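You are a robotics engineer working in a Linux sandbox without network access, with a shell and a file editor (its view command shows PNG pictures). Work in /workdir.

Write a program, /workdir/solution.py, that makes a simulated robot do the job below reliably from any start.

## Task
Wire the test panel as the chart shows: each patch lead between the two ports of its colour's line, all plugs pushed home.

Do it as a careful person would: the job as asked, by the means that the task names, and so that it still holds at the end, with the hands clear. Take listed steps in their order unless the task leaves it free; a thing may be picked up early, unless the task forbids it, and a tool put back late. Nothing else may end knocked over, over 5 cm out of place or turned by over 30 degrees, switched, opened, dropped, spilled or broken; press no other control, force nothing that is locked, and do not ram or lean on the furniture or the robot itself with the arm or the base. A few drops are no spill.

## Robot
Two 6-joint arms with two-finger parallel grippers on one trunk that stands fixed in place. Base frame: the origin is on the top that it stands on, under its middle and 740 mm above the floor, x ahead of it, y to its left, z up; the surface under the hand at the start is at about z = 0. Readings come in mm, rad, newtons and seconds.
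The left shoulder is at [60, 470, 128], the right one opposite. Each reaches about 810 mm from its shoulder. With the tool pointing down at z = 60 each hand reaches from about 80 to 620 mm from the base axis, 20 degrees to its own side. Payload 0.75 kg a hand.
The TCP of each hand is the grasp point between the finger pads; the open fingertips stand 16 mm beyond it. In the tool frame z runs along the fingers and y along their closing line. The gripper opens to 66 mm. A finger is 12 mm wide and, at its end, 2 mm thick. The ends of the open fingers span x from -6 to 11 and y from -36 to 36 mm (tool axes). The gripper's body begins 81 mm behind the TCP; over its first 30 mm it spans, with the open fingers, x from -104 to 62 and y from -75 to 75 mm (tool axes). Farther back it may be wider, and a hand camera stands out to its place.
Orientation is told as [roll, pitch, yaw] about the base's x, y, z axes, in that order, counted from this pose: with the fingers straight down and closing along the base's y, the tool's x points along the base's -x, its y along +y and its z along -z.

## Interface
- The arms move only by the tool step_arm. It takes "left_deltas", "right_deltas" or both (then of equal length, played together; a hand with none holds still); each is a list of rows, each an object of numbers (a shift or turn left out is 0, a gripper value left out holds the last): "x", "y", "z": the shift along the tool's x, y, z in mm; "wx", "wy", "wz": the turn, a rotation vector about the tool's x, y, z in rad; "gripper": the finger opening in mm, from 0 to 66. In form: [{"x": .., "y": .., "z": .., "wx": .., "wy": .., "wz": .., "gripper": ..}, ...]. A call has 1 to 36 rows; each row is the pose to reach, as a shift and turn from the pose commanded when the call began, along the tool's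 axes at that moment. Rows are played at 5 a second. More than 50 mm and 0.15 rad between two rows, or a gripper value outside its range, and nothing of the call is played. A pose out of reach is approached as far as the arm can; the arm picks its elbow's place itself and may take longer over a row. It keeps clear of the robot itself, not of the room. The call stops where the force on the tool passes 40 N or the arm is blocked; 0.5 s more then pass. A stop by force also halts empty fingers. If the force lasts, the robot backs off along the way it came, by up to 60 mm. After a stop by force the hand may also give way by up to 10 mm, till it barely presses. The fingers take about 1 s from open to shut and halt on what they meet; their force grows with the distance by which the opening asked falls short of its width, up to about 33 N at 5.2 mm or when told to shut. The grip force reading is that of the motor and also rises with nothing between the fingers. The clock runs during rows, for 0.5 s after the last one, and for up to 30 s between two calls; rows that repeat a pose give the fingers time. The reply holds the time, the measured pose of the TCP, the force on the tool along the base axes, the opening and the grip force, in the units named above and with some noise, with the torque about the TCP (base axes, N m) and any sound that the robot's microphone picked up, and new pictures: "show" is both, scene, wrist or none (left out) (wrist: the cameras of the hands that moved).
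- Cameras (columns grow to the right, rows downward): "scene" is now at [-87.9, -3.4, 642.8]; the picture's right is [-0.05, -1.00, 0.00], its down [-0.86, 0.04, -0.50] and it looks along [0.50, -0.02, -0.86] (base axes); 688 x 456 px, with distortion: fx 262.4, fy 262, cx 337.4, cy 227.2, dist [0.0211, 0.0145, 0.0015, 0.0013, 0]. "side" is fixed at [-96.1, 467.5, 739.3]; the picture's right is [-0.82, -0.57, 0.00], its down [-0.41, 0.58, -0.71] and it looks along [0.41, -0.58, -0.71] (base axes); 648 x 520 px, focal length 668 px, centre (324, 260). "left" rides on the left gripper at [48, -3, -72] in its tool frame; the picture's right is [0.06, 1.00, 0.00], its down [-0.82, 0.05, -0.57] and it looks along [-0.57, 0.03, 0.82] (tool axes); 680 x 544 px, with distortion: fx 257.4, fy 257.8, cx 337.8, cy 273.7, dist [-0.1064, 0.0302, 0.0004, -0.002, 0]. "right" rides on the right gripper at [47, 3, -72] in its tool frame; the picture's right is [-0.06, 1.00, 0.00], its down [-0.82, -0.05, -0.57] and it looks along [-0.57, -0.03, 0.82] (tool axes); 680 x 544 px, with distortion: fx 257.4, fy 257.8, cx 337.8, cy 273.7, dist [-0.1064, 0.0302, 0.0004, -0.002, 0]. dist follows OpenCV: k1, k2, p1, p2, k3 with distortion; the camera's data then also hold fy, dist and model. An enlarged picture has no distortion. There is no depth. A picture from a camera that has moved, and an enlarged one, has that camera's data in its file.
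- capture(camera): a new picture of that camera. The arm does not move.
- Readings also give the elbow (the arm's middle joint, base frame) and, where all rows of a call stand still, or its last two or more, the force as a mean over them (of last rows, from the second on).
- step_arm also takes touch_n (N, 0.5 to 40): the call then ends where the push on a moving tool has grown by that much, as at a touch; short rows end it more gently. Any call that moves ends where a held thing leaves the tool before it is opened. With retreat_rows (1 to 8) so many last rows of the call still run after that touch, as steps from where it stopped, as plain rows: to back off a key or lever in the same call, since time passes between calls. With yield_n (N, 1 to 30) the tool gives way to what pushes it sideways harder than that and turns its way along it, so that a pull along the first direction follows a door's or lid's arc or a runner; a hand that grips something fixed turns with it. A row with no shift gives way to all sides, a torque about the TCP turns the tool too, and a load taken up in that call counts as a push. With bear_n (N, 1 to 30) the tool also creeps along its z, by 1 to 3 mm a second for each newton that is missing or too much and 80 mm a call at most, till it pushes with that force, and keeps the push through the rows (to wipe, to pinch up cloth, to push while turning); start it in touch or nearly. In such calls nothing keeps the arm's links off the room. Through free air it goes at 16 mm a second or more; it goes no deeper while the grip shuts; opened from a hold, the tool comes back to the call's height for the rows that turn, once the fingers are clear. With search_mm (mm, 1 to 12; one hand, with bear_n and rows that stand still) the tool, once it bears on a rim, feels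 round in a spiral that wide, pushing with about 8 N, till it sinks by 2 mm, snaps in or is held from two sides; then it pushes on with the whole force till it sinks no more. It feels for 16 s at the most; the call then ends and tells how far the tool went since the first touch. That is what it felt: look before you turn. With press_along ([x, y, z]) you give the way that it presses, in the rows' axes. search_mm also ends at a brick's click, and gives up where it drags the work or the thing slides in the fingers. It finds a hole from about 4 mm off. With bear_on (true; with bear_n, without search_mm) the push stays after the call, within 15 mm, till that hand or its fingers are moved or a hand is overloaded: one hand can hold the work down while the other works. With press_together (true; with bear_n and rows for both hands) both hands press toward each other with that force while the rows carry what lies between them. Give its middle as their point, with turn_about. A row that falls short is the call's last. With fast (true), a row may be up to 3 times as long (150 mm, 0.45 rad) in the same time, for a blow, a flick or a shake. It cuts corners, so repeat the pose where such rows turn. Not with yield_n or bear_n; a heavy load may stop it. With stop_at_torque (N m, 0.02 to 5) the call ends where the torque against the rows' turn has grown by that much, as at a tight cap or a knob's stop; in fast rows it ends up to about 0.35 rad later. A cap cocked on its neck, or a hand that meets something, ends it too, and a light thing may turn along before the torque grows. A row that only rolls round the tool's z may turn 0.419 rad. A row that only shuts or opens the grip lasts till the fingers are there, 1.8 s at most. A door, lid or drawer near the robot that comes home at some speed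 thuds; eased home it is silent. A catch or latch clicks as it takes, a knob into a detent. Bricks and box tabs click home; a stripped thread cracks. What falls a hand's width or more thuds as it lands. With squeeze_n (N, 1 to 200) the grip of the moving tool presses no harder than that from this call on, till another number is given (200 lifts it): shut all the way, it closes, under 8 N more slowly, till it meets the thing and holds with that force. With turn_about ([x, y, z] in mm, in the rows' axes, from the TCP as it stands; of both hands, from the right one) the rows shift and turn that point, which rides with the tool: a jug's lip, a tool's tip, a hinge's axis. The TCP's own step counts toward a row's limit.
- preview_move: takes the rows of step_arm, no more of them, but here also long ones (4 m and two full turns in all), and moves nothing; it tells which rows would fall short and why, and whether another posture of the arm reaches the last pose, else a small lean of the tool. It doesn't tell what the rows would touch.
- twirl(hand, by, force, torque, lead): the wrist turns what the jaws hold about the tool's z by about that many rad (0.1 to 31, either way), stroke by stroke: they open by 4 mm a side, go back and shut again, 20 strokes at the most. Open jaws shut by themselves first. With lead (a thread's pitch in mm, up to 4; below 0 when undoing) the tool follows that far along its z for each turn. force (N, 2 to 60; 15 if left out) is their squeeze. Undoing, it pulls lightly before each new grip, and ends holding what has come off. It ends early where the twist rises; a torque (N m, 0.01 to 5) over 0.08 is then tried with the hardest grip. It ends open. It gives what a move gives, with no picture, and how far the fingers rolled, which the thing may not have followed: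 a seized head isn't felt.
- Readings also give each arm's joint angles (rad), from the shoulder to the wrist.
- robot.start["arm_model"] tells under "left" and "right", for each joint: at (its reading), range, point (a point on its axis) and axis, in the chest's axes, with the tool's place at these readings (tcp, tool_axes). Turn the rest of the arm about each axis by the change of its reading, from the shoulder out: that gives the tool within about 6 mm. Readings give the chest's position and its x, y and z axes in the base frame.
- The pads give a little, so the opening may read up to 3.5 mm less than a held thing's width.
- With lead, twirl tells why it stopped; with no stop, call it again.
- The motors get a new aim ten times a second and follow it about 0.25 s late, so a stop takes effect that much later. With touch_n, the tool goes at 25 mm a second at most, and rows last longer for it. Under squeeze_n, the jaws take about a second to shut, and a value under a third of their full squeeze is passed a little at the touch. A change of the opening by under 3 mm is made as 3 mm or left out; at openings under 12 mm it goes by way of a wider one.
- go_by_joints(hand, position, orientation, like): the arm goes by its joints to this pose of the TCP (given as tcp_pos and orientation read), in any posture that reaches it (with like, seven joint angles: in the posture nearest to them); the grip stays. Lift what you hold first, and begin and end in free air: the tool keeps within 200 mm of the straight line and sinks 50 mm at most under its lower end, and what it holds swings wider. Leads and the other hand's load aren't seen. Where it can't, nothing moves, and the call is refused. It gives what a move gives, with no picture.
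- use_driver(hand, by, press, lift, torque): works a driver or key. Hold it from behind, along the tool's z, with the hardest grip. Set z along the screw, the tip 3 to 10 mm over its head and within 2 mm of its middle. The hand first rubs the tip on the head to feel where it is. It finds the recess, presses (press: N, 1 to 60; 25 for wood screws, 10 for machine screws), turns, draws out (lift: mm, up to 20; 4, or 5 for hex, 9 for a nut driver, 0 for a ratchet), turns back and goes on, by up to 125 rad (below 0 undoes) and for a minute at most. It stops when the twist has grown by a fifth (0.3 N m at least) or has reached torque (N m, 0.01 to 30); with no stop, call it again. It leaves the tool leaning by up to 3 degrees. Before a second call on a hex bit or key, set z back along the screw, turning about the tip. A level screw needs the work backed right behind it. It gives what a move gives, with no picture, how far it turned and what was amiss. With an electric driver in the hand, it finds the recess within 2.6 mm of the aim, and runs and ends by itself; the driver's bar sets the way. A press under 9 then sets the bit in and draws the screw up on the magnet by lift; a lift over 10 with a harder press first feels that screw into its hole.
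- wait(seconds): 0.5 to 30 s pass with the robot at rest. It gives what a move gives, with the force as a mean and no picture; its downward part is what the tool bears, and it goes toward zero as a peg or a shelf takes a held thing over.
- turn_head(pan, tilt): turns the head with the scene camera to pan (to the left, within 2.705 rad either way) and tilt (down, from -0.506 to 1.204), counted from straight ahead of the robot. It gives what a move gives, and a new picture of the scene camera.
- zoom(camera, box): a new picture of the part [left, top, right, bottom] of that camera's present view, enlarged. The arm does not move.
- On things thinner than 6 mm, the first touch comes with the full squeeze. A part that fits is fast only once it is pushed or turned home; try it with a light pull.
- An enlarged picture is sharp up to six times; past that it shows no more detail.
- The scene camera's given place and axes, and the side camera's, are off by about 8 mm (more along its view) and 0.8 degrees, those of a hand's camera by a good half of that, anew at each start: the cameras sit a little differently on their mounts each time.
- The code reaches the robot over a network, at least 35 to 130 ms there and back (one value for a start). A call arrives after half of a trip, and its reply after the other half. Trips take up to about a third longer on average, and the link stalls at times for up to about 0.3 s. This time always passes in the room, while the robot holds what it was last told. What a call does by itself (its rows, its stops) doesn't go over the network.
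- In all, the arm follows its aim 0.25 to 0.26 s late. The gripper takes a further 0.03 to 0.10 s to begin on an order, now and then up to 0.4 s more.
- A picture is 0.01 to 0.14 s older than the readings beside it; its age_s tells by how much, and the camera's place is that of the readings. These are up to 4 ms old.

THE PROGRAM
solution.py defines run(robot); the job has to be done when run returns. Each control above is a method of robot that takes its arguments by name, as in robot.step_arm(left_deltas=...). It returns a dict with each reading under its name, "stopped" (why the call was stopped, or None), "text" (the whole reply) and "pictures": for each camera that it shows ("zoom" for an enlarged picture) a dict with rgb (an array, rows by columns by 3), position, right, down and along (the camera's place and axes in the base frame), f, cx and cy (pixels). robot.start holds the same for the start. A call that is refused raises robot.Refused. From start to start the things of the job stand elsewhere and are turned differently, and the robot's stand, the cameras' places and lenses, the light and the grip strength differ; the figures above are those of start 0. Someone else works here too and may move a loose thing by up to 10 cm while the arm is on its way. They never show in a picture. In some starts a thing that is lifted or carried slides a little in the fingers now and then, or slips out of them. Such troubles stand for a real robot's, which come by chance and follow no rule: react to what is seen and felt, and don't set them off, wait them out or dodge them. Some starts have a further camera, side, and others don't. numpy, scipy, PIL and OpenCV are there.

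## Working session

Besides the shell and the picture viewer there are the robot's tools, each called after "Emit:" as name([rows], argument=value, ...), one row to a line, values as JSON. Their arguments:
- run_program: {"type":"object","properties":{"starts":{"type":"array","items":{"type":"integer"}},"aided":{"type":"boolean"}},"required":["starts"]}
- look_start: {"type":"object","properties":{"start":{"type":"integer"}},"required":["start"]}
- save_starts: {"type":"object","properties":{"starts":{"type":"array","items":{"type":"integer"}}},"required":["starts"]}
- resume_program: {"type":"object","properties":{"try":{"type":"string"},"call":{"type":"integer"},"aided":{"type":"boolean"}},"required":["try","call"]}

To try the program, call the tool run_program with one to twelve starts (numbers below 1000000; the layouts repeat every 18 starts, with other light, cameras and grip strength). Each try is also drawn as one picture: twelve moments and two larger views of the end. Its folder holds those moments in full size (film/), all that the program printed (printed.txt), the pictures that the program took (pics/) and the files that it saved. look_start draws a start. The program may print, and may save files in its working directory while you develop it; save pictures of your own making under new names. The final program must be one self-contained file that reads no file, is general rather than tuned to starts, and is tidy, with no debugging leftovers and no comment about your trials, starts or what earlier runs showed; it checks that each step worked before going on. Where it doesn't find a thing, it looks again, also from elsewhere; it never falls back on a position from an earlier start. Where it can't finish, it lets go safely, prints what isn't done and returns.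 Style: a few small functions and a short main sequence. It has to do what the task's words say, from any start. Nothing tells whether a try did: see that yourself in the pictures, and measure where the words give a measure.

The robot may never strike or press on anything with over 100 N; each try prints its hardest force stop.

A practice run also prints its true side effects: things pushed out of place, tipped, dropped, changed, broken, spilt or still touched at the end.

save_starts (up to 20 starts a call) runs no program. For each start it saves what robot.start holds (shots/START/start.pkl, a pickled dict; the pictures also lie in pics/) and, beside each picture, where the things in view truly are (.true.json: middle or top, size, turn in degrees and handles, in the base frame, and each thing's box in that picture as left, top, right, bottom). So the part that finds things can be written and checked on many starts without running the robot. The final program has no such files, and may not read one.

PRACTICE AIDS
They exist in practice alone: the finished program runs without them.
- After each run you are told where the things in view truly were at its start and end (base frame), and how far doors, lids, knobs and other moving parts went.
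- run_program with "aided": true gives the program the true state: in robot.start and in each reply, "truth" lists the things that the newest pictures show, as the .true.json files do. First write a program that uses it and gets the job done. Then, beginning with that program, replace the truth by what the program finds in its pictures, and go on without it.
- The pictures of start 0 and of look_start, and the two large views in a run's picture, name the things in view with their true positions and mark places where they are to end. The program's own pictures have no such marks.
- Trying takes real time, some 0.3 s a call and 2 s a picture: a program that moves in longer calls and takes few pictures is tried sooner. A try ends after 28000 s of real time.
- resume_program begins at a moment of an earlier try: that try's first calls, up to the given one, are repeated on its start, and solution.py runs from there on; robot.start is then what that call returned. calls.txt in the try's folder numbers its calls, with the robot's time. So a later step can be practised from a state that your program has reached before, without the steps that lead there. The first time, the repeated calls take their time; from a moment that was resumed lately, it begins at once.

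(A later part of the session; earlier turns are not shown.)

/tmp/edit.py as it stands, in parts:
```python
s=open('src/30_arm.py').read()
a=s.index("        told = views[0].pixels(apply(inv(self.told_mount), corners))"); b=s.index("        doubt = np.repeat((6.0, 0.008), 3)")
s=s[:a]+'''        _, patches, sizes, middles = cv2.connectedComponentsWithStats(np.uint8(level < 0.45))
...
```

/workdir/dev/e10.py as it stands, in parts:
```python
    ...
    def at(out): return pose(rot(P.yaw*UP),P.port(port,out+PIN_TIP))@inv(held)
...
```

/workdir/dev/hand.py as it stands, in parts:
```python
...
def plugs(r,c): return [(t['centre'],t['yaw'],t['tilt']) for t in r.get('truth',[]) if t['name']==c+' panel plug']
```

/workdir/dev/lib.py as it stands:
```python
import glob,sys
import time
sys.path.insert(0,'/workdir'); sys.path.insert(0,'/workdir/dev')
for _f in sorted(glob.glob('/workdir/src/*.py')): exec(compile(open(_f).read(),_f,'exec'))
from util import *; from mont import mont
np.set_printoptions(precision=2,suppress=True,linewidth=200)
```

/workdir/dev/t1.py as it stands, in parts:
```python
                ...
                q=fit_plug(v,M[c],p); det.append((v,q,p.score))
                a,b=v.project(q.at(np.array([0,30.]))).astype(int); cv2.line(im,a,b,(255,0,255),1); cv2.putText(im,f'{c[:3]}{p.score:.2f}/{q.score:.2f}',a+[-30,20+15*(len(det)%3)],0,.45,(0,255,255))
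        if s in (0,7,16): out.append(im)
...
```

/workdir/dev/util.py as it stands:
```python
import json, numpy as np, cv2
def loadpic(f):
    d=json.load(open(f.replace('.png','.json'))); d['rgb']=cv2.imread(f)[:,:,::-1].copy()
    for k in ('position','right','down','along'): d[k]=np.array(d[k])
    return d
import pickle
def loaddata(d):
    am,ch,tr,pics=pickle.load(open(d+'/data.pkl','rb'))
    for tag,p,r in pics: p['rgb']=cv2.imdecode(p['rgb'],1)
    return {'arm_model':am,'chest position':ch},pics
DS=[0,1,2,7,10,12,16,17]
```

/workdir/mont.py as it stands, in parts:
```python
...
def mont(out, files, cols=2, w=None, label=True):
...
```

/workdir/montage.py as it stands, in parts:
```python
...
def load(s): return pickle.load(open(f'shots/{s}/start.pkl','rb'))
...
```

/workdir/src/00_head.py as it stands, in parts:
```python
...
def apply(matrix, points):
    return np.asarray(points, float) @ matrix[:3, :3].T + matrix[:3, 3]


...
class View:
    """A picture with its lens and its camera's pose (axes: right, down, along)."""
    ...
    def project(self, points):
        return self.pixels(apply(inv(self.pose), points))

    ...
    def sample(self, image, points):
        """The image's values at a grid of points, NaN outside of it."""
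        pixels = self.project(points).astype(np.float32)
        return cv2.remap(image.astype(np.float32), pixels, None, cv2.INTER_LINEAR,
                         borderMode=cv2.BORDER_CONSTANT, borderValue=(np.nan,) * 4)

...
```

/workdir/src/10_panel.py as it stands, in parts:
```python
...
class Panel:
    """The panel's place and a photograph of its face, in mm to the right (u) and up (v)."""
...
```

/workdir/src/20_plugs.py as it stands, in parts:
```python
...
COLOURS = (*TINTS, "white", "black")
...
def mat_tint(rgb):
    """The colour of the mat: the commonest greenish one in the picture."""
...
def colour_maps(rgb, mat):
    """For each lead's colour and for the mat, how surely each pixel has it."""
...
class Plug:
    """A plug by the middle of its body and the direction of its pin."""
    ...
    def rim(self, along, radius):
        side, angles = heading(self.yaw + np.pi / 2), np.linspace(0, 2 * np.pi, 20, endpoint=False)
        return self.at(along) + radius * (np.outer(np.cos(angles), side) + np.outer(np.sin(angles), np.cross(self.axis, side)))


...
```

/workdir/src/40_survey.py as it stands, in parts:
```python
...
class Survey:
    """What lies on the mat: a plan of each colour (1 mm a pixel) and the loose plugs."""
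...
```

Emit:
run_program(starts=[10,12])

```text
start 10: the program crashed; ended at 92 s after 89 calls; force stops 0; side effects: none; picture: runs/013_start10/film.png
truly, at the start (base frame, mm): red patch lead middle [286.0, -78.0, 3.0]; red panel plug middle [380.0, -46.0, 7.0], turned -85.0 degrees; red panel plug middle [384.0, -93.0, 7.0], turned -85.0 degrees; yellow patch lead middle [234.0, 283.0, 3.0]; yellow panel plug middle [327.0, 248.0, 7.0], turned -124.0 degrees; yellow panel plug middle [300.0, 208.0, 7.0], turned -124.0 degrees; green patch lead middle [288.0, 15.0, 3.0]; green panel plug middle [373.0, 67.0, 7.0], turned -72.0 degrees; green panel plug middle [387.0, 21.0, 7.0], turned -72.0 degrees; blue patch lead middle [240.0, -236.0, 3.0]; blue panel plug middle [335.0, -206.0, 7.0], turned -86.0 degrees; blue panel plug middle [338.0, -254.0, 7.0], turned -86.0 degrees; white patch lead middle [281.0, 136.0, 3.0]; white panel plug middle [374.0, 170.0, 7.0], turned -84.0 degrees; white panel plug middle [379.0, 123.0, 7.0], turned -84.0 degrees; black patch lead middle [294.0, -150.0, 3.0]
truly, at the end (base frame, mm): red patch lead middle [286.0, -78.0, 3.0]; red panel plug middle [380.0, -46.0, 7.0], turned -85.0 degrees; red panel plug middle [384.0, -93.0, 7.0], turned -85.0 degrees; yellow patch lead middle [234.0, 283.0, 3.0]; yellow panel plug middle [327.0, 248.0, 7.0], turned -124.0 degrees; yellow panel plug middle [300.0, 208.0, 7.0], turned -124.0 degrees; green patch lead middle [288.0, 15.0, 3.0]; green panel plug middle [373.0, 67.0, 7.0], turned -72.0 degrees; green panel plug middle [387.0, 21.0, 7.0], turned -72.0 degrees; blue patch lead middle [304.0, -165.0, 16.0]; blue panel plug middle [421.0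, -163.0, 42.0], turned -92.0 degrees; blue panel plug middle [345.0, -257.0, 7.0], turned -128.0 degrees; white patch lead middle [281.0, 136.0, 3.0]; white panel plug middle [374.0, 170.0, 7.0], turned -84.0 degrees; white panel plug middle [379.0, 123.0, 7.0], turned -84.0 degrees; black patch lead middle [294.0, -150.0, 3.0]
Traceback (most recent call last):
  File "solution.py", line 852, in run
    try: naive(hand,max(S.plugs[colour][:2],key=lambda p:side*p.centre[1]),port)
         ~~~~~^^^^^^^^^^^^^^^^^^^^^^^^^^^^^^^^^^^^^^^^^^^^^^^^^^^^^^^^^^^^^^^^^^
  File "solution.py", line 820, in naive
    P=hand.panel; plug=pick(hand,plug,TILT); log(plug.colour,'port',port,'at grasp',tw(hand.pose,grasp_pose(plug,TILT)))
                       ~~~~^^^^^^^^^^^^^^^^
  File "solution.py", line 799, in pick
    plug = sight(hand, plug)
  File "solution.py", line 792, in sight
    raise Trouble(f"the {plug.colour} plug is no longer where it was seen")
<run_path>.Trouble: the blue plug is no longer where it was seen

During handling of the above exception, another exception occurred:

Traceback (most recent call last):
  File "solution.py", line 854, in run
    log('TROUBLE',e); hand.set_grip(OPENING); travel(hand,parked(hand),step=40)
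                                              ~~~~~~^^^^^^^^^^^^^^^^^^^^^^^^^^^
  File "solution.py", line 759, in travel
    hand.move(*ends, goal, **options)
    ~~~~~~~~~^^^^^^^^^^^^^^^^^^^^^^^^
  File "solution.py", line 569, in move
    self.play_rows(steps, grip)
    ~~~~~~~~~~~~~~^^^^^^^^^^^^^
  File "solution.py", line 592, in play_rows
    self.take_reading(self.robot.step_arm(**{self.side + "_deltas": rows}, **options))
                      ~~~~~~~~~~~~~~~~~~~^^^^^^^^^^^^^^^^^^^^^^^^^^^^^^^^^^^^^^^^^^^^
Refused: row 1 steps farther than a row can; nothing moved

start 12: the program ran to its end; ended at 245 s after 267 calls; force stops 0; side effects: none; picture: runs/013_start12/film.png
truly, at the start (base frame, mm): red patch lead middle [228.0, -67.0, 3.0]; red panel plug middle [324.0, -38.0, 7.0], turned -87.0 degrees; red panel plug middle [326.0, -86.0, 7.0], turned -87.0 degrees; yellow patch lead middle [249.0, 252.0, 3.0]; yellow panel plug middle [348.0, 248.0, 7.0], turned -106.0 degrees; yellow panel plug middle [335.0, 202.0, 7.0], turned -106.0 degrees; green patch lead middle [214.0, 69.0, 3.0]; green panel plug middle [313.0, 65.0, 7.0], turned -106.0 degrees; green panel plug middle [299.0, 19.0, 7.0], turned -106.0 degrees; blue patch lead middle [214.0, -234.0, 4.0]; blue panel plug middle [308.0, -237.0, 6.0], turned -108.0 degrees; blue panel plug middle [306.0, -283.0, 7.0], turned -106.0 degrees; white patch lead middle [244.0, 140.0, 3.0]; white panel plug middle [343.0, 151.0, 7.0], turned -97.0 degrees; white panel plug middle [337.0, 104.0, 7.0], turned -97.0 degrees; black patch lead middle [205.0, -173.0, 4.0]
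truly, at the end (base frame, mm): red patch lead middle [276.0, -83.0, 16.0]; red panel plug middle [383.0, -77.0, 42.0], turned -90.0 degrees; red panel plug middle [357.0, -97.0, 7.0], turned -75.0 degrees; yellow patch lead middle [345.0, 28.0, 32.0]; yellow panel plug middle [383.0, 102.0, 42.0], turned -89.0 degrees; yellow panel plug middle [276.0, 53.0, 16.0], turned 41.0 degrees; green patch lead middle [212.0, 60.0, 3.0]; green panel plug middle [313.0, 62.0, 7.0], turned -94.0 degrees; green panel plug middle [299.0, 18.0, 7.0], turned -106.0 degrees; blue patch lead middle [289.0, -183.0, 23.0]; blue panel plug middle [383.0, -167.0, 42.0], turned -90.0 degrees; blue panel plug middle [383.0, -213.0, 42.0], turned -90.0 degrees; white patch lead middle [270.0, 41.0, 27.0]; white panel plug middle [383.0, 13.0, 42.0], turned -90.0 degrees; white panel plug middle [337.0, 90.0, 7.0], turned 100.0 degrees; black patch lead middle [208.0, -169.0, 3.0]
```

```bash
cd /workdir; cat runs/013_start10/log.txt; cat runs/013_start12/log.txt
```

```text
left [ -3.1 -11.2   0.5] [-0.  -0.2  0.4  1.4 -0.9  0.3] [-1.8 -2.3  6.4  0.1  0.  -0.1]
right [-12.7 -10.8   0.6] [ 0.3 -0.1  0.2 -2.3 -1.5 -1.5] [-3.1  4.5  2.5 -0.2 -0.   0.3]
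{'blue': [([329.0, -221.0], 4, np.float64(0.99)), ([332.0, -268.0], 4, np.float64(0.98))]}
blue port 9 at grasp [ 0.1 -0.2  1.4 -0.1 -0.2  0.3]
 width 11.7 [ 0.6  0.  12.4]
  out 22 True [-0.1 -0.1  0.  -0.  -0.1 -0. ] tip [-1.4  0.4 22.1]
  out 12 True [ 0.   0.   0.1 -0.   0.   0. ] tip [ 0.  -0.7 12.7]
  out 8 True [ 0.1  0.2 -0.  -0.  -0.1  0. ] tip [-0.2 -0.4  7.8]
  out 5 True [-0.   0.2 -0.1  0.  -0.   0. ] tip [-0.2  1.1  5.2]
  out 2 True [ 0.2  0.2  0.2 -0.  -0.  -0.1] tip [-0.5 -0.2  1.7]
   stopped in row 3 (right hand): it sank and bears again, or is held from two sides; the commanded pose is now the measured one ['the right tool went since the first touch: [5.2, 0.1, -0.9]']
  after 282 [ 0.1  0.1 -0.  -0.1 -0.  -0.1] tip [ -0.4  -2.3 -10.6]
{'blue': [([339.0, -271.0], -38, np.float64(0.99)), ([406.0, -185.0], -7, np.float64(0.62))]}
TROUBLE the blue plug is no longer where it was seen
left [-17.5 -14.5   0.2] [ 0.4  0.2  0.1 -4.  -1.9  2.2] [ 2.  -0.5 -3.   0.3  0.  -0.6]
right [-6.  -4.2  0.6] [ 0.4  0.6  0.2 -2.9  0.3 -3.6] [  0.7   2.2 -10.8  -0.1  -0.    0.2]
{'blue': [([307.0, -245.0], -17, np.float64(0.98)), ([306.0, -291.0], -15, np.float64(0.98))]}
blue port 9 at grasp [-0.1 -0.7  1.2  0.  -0.2 -0.2]
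 width 11.4 [ 0.5  0.  12.2]
  out 22 True [ 0.3 -0.   0.4 -0.  -0.1  0. ] tip [-0.1  0.2 22.6]
  out 12 True [ 0.2 -0.   0.4 -0.  -0.  -0. ] tip [-0.  -0.7 12.5]
  out 8 True [-0.1  0.2  0.2 -0.  -0.  -0.1] tip [ 0.6 -0.1  8.3]
  out 5 True [ 0.1 -0.1  0.3 -0.   0.  -0. ] tip [0.7 0.1 3.6]
  out 2 True [ 0.1  0.2 -0.1 -0.1  0.   0. ] tip [-0.3  0.5  2.5]
   stopped in row 3 (right hand): it sank and bears again, or is held from two sides; the commanded pose is now the measured one ['the right tool went since the first touch: [6.6, 0.0, -2.0]']
  after 306 [-0.1  0.1  0.2 -0.  -0.  -0. ] tip [-0.6 -2.8 -9.9]
{'blue': [([308.0, -292.0], -30, np.float64(0.99))]}
blue port 10 at grasp [ 0.4  0.1  1.3 -0.1 -0.3  1. ]
 width 11.8 [ 0.8  0.  12.2]
  out 22 True [ 0.5 -0.2  0.  -0.1  0.  -0. ] tip [-0.1  0.1 22.7]
  out 12 True [-0.3 -0.2  0.2  0.   0.   0. ] tip [ 1.6 -0.4 12.4]
  out 8 True [-0.1  0.2  0.1 -0.  -0.   0. ] tip [ 0.5 -0.3  7.8]
  out 5 True [ 0.2  0.2  0.  -0.1 -0.  -0.1] tip [-0.1  0.2  5.1]
  out 2 True [ 0.1 -0.2 -0.1  0.   0.   0.1] tip [-0.2  0.3  1.7]
   stopped in row 3 (right hand): it sank and bears again, or is held from two sides; the commanded pose is now the measured one ['the right tool went since the first touch: [5.1, 0.2, -1.2]']
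  after 239 [-0.1  0.3 -0.  -0.1  0.  -0.1] tip [ -0.2  -2.3 -10. ]
{'black': []}
TROUBLE max() iterable argument is empty
{'yellow': [([338.0, 242.0], -15, np.float64(0.98)), ([326.0, 196.0], -15, np.float64(0.98))]}
yellow port 3 at grasp [ 0.3 -0.   1.4 -0.1 -0.2 -0.2]
 width 11.4 [ 0.8  0.  12.3]
  out 22 True [-0.1  0.  -0.1  0.  -0.  -0.1] tip [-0.2 -0.9 20.1]
  out 12 True [ 0.1 -0.1 -0.   0.1  0.  -0. ] tip [-0.9  1.4 13. ]
  out 8 True [ 0.1  0.2  0.   0.  -0.  -0.1] tip [ 0.9 -0.1  8.4]
  out 5 True [ 0.1  0.1 -0.  -0.   0.  -0.1] tip [ 0.7 -0.5  4.9]
  out 2 True [ 0.2 -0.1  0.1 -0.  -0.  -0. ] tip [1.2 0.4 2.2]
   stopped in row 3 (left hand): it sank and bears again, or is held from two sides; the commanded pose is now the measured one ['the left tool went since the first touch: [5.8, 0.0, -1.2]']
  after 439 [-0.4 -0.2 -0.1  0.1  0.  -0. ] tip [  0.3  -2.3 -10. ]
{'white': [([335.0, 144.0], -3, np.float64(0.98)), ([330.0, 96.0], -7, np.float64(0.62))]}
white port 5 at grasp [ 0.2 -0.6  1.4 -0.2 -0.2  0.1]
 width 11.8 [ 0.7  0.  12.3]
  out 22 True [-0.2 -0.3 -0.1  0.1  0.   0.1] tip [ 0.4 -0.3 20.6]
  out 12 True [-0.2 -0.  -0.1  0.1  0.   0. ] tip [ 0.9  0.3 12.5]
  out 8 True [-0.2  0.1 -0.   0.   0.  -0. ] tip [ 0.3 -1.1  8.7]
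  out 5 True [-0.  -0.2 -0.1 -0.  -0.   0.1] tip [ 0.  -0.2  5.2]
  out 2 True [-0.  -0.  -0.1 -0.   0.   0. ] tip [-0.7 -0.8  2.6]
   stopped in row 3 (left hand): it sank and bears again, or is held from two sides; the commanded pose is now the measured one ['the left tool went since the first touch: [9.2, 0.2, -0.3]']
  after 435 [-0.3 -0.1  0.3  0.  -0.  -0. ] tip [  0.6  -2.3 -10.3]
{'red': [([322.0, -94.0], 4, np.float64(0.97)), ([319.0, -46.0], 4, np.float64(0.97))]}
red port 7 at grasp [-0.5 -0.2  1.5 -0.1 -0.1  0.1]
 width 11.4 [ 0.1  0.  12.6]
  out 22 True [-0.4 -0.3  0.2  0.  -0.1  0.1] tip [ 1.5 -2.9 22.2]
  out 12 True [-0.   0.1  0.  -0.1 -0.1 -0. ] tip [-0.7  0.7 12.6]
  out 8 True [-0.   0.1  0.   0.  -0.1 -0.1] tip [0.6 0.5 8.2]
  out 5 True [-0.  0.  0. -0. -0.  0.] tip [ 1.6 -0.8  4.8]
  out 2 True [-0.1  0.2 -0.  -0.  -0.1  0. ] tip [-1.  -0.   2.2]
   stopped in row 3 (right hand): it sank and bears again, or is held from two sides; the commanded pose is now the measured one ['the right tool went since the first touch: [7.3, 0.0, -1.3]']
  after 363 [-0.   0.2 -0.2  0.1 -0.1 -0. ] tip [-0.5 -2.7 -9.8]
{'green': []}
TROUBLE max() iterable argument is empty
```

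View /workdir/runs/013_start12/film.png

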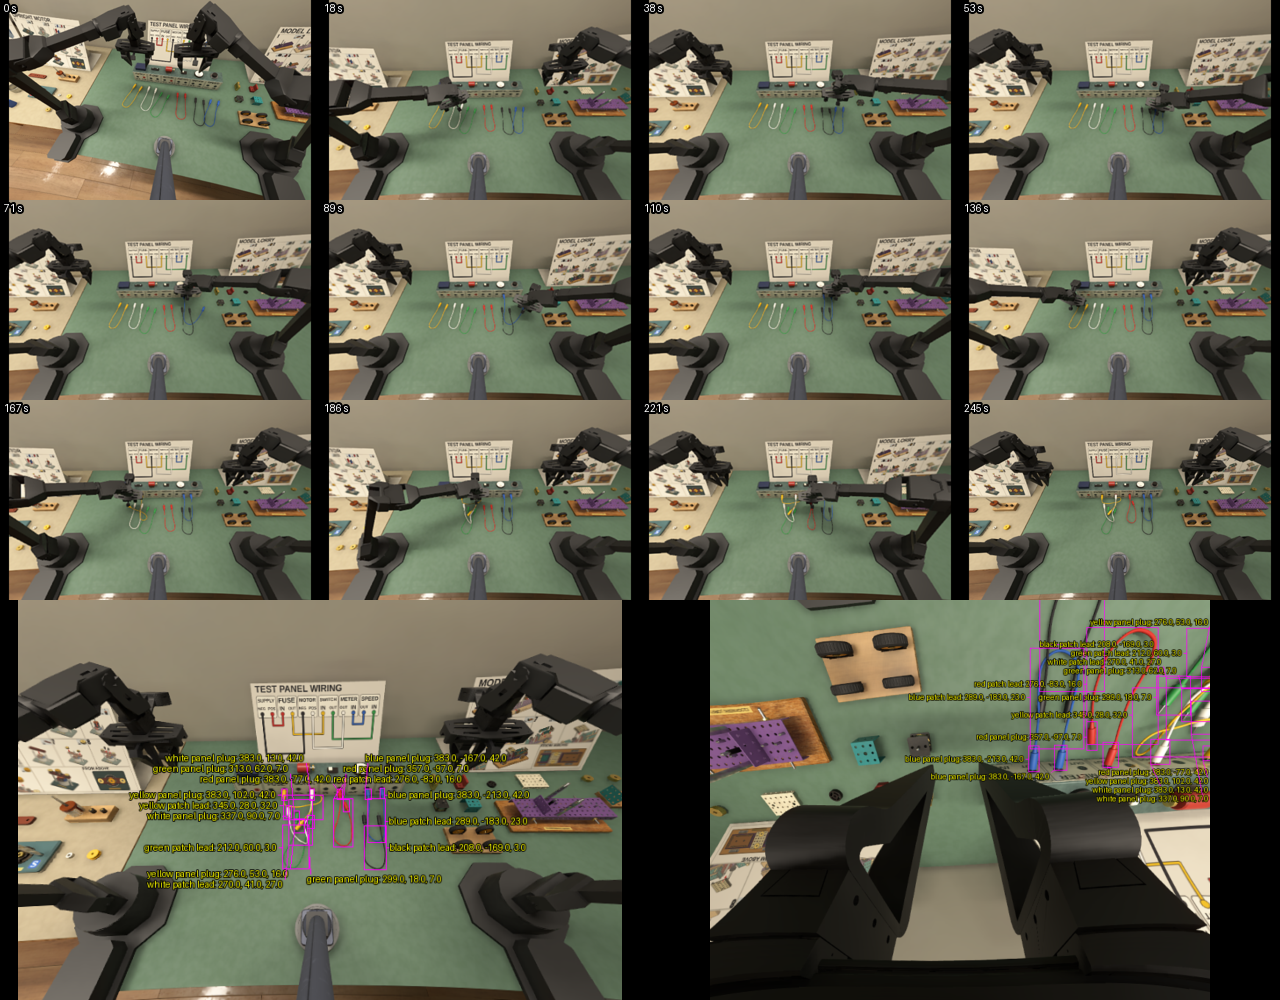

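```bash
cd /workdir; cat >> dev/lib.py <<'EOF'
def kept(d):
    out=[]
    for tag,dd,ex in pickle.load(open(d+'/kept.pkl','rb')):
        if 'rgb' in dd:
            v=View.__new__(View); v.__dict__.update(dd); v.rgb=cv2.imdecode(dd['rgb'],1)
        elif tag=='panel': v=Panel(dd['middle'],dd['yaw']); v.face=dd['face']
        else: v=dd
        out.append((tag,v,ex))
    return out
def bgr(v,g=1.0): return np.uint8(255*(v.rgb[:,:,::-1]/255.)**g).copy()
EOF
cat > /tmp/b.py <<'EOF'
import sys; sys.path.insert(0,'dev')
from lib import *
K=kept('runs/013_start12'); out=[]
for tag,v,ex in K:
    if tag in ('shut','far','near2','pushed') and ex['port'] in (9,3,5):
        im=bgr(v,.8); C=ex['mount']; v.pose=C; p=Plug('x',(0,0,0),0)
        for al,r in ((13,6.5),(-13,6.5),(27,1),(-25,3)):
            for q in v.project(apply(ex['held'],p.rim(al,r))): cv2.circle(im,(int(q[0]),int(q[1])),1,(255,0,255),-1)
        out.append(im[:,110:570])
mont('view/a.png',out,4)
EOF
python3 /tmp/b.py
```

```text
(no output)
```

View /workdir/view/a.png

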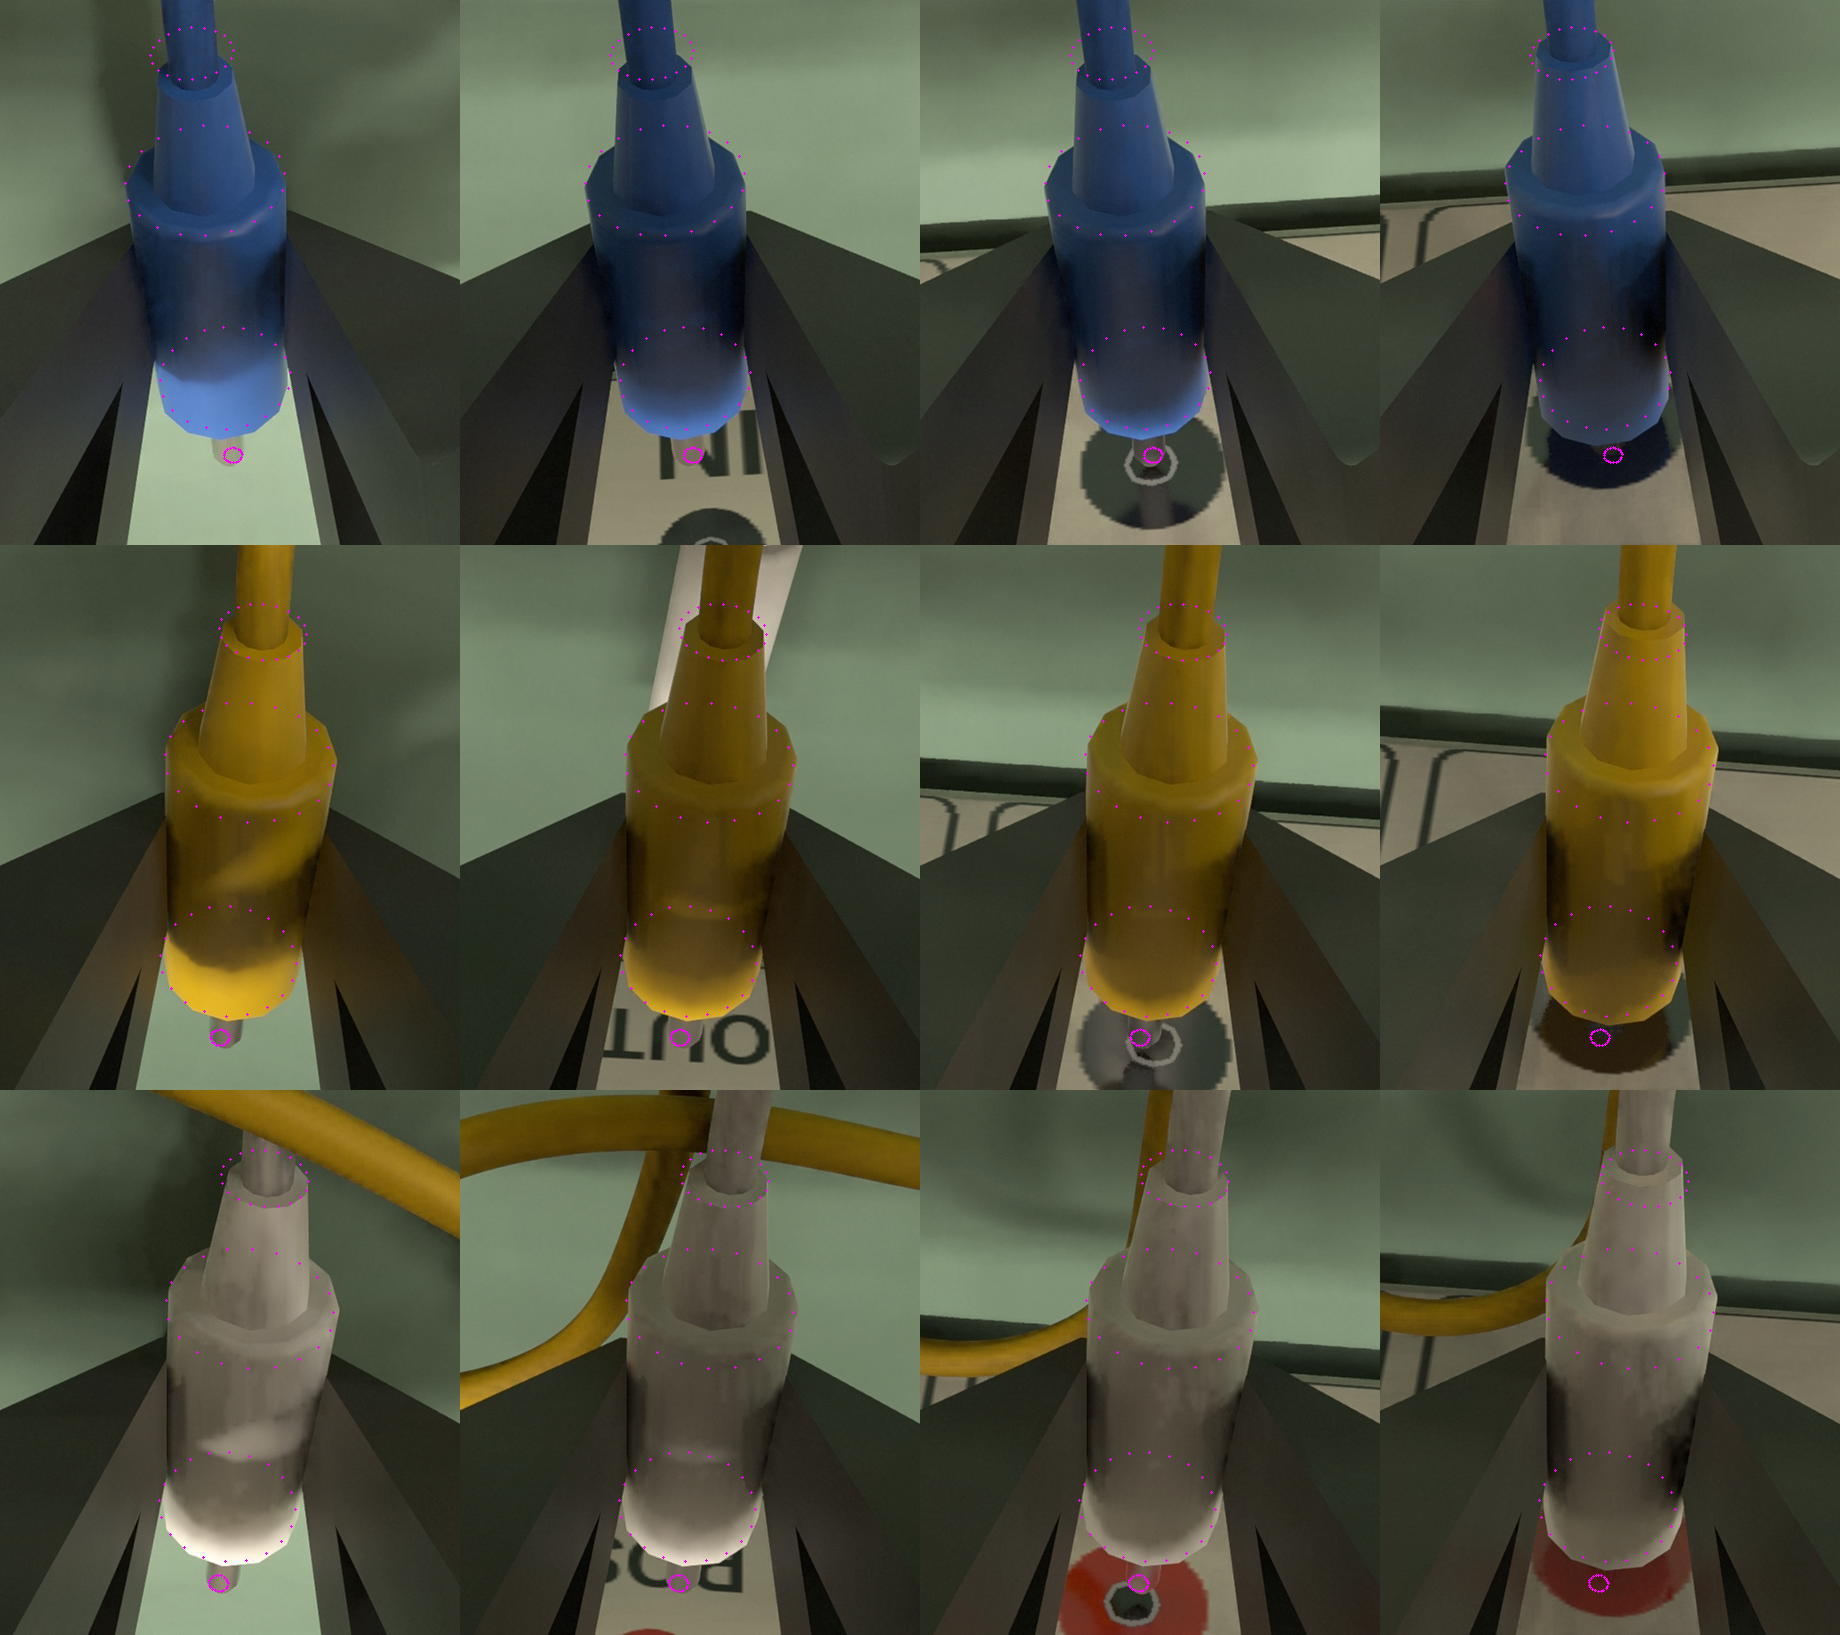

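```bash
cd /workdir; cat >> dev/lib.py <<'EOF'
class FakeHead:
    def __init__(s,views): s.v=list(views)
    def look(s,p): return s.v.pop(0)
PAL={'red':(0,0,255),'yellow':(0,220,255),'green':(0,200,0),'blue':(255,80,0),'white':(255,255,255),'black':(200,0,200),'mat':(50,50,50)}
def draw_survey(S):
    im=np.uint8(np.clip(sum(S.plans[c][...,None]*PAL[c] for c in PAL),0,255))
    r,l=(np.nan_to_num(v.sample(v.rgb,S.grid)) for v in S.views[:2]); ph=np.uint8(255*(np.where(S.grid[...,1:2]<0,r,l)[:,:,::-1]/255)**.8)
    im,ph=im[::-1,::-1].copy(),ph[::-1,::-1].copy(); H,W=im.shape[:2]
    for c in COLOURS:
        for p in S.plugs[c]:
            a,b=[(int(W-1-(q[1]-S.origin[1])),int(H-1-(q[0]-S.origin[0]))) for q in p.at(np.array([0,32.]))]
            cv2.line(ph,a,b,(255,0,255),1); cv2.putText(ph,f'{p.score:.2f}',(a[0]-14,a[1]+22),0,.4,PAL[c])
    return np.hstack([ph,im])
EOF
cat > /tmp/b.py <<'EOF'
import sys; sys.path.insert(0,'dev')
from lib import *
out=[]
for d,ks in (('runs/013_start12',(0,6)),('runs/013_start10',(1,))):
    K=kept(d); P=K[0][1]; V=[v for t,v,e in K if t=='survey']
    for k in ks:
        S=Survey(FakeHead(V[2*k:2*k+2]),P); out.append(draw_survey(S)); print([mat_tint(v.rgb) for v in S.views])
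mont('view/a.png',out,1)
EOF
python3 /tmp/b.py; ls runs/013_start10/pics | tail -4
```

```text
[array([-0.17,  0.24], dtype=float32), array([-0.17,  0.24], dtype=float32)]
[array([-0.17,  0.24], dtype=float32), array([-0.17,  0.24], dtype=float32)]
[array([-0.24,  0.13], dtype=float32), array([-0.24,  0.14], dtype=float32)]
098_zoom.json
098_zoom.png
101_right.json
101_right.png
```

View /workdir/view/a.png

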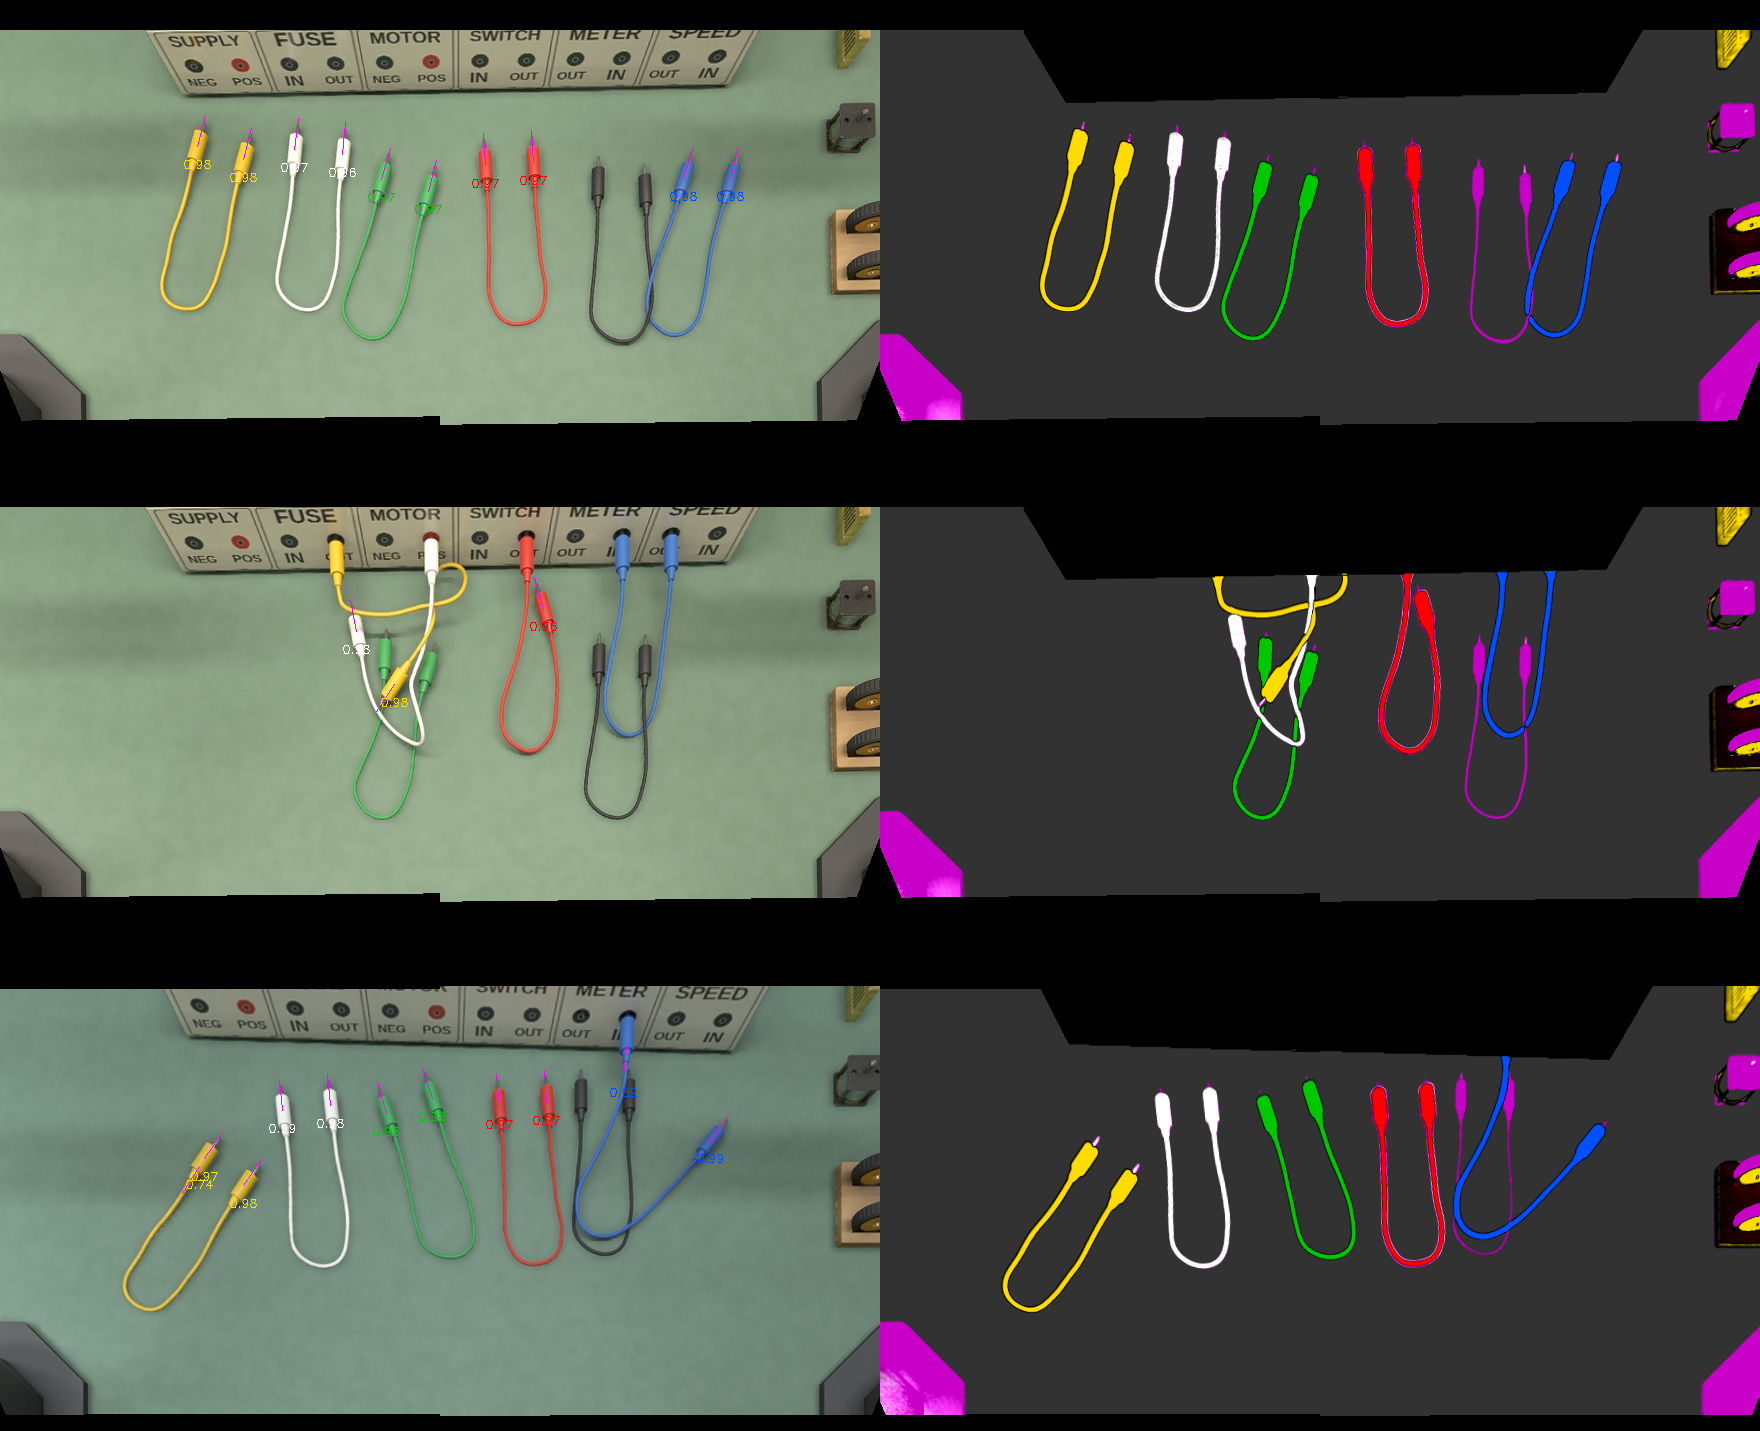

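```bash
cd /workdir; cat > /tmp/b.py <<'EOF'
import sys; sys.path.insert(0,'dev')
from lib import *
v=View(loadpic('runs/013_start10/pics/101_right.png')); m=mat_tint(v.rgb); print(m); M=colour_maps(v.rgb,m)
im=np.uint8(np.clip(sum(M[c][...,None]*PAL[c] for c in PAL),0,255))
v2=View(loadpic('runs/013_start12/pics/'+sorted(f for f in __import__('os').listdir('runs/013_start12/pics') if f.endswith('right.png'))[6])); m=mat_tint(v2.rgb); print(m); M=colour_maps(v2.rgb,m)
im2=np.uint8(np.clip(sum(M[c][...,None]*PAL[c] for c in PAL),0,255))
mont('view/a.png',[bgr(v),im,bgr(v2),im2],2)
EOF
python3 /tmp/b.py
```

```text
[-0.21  0.17]
[-0.14  0.25]
```

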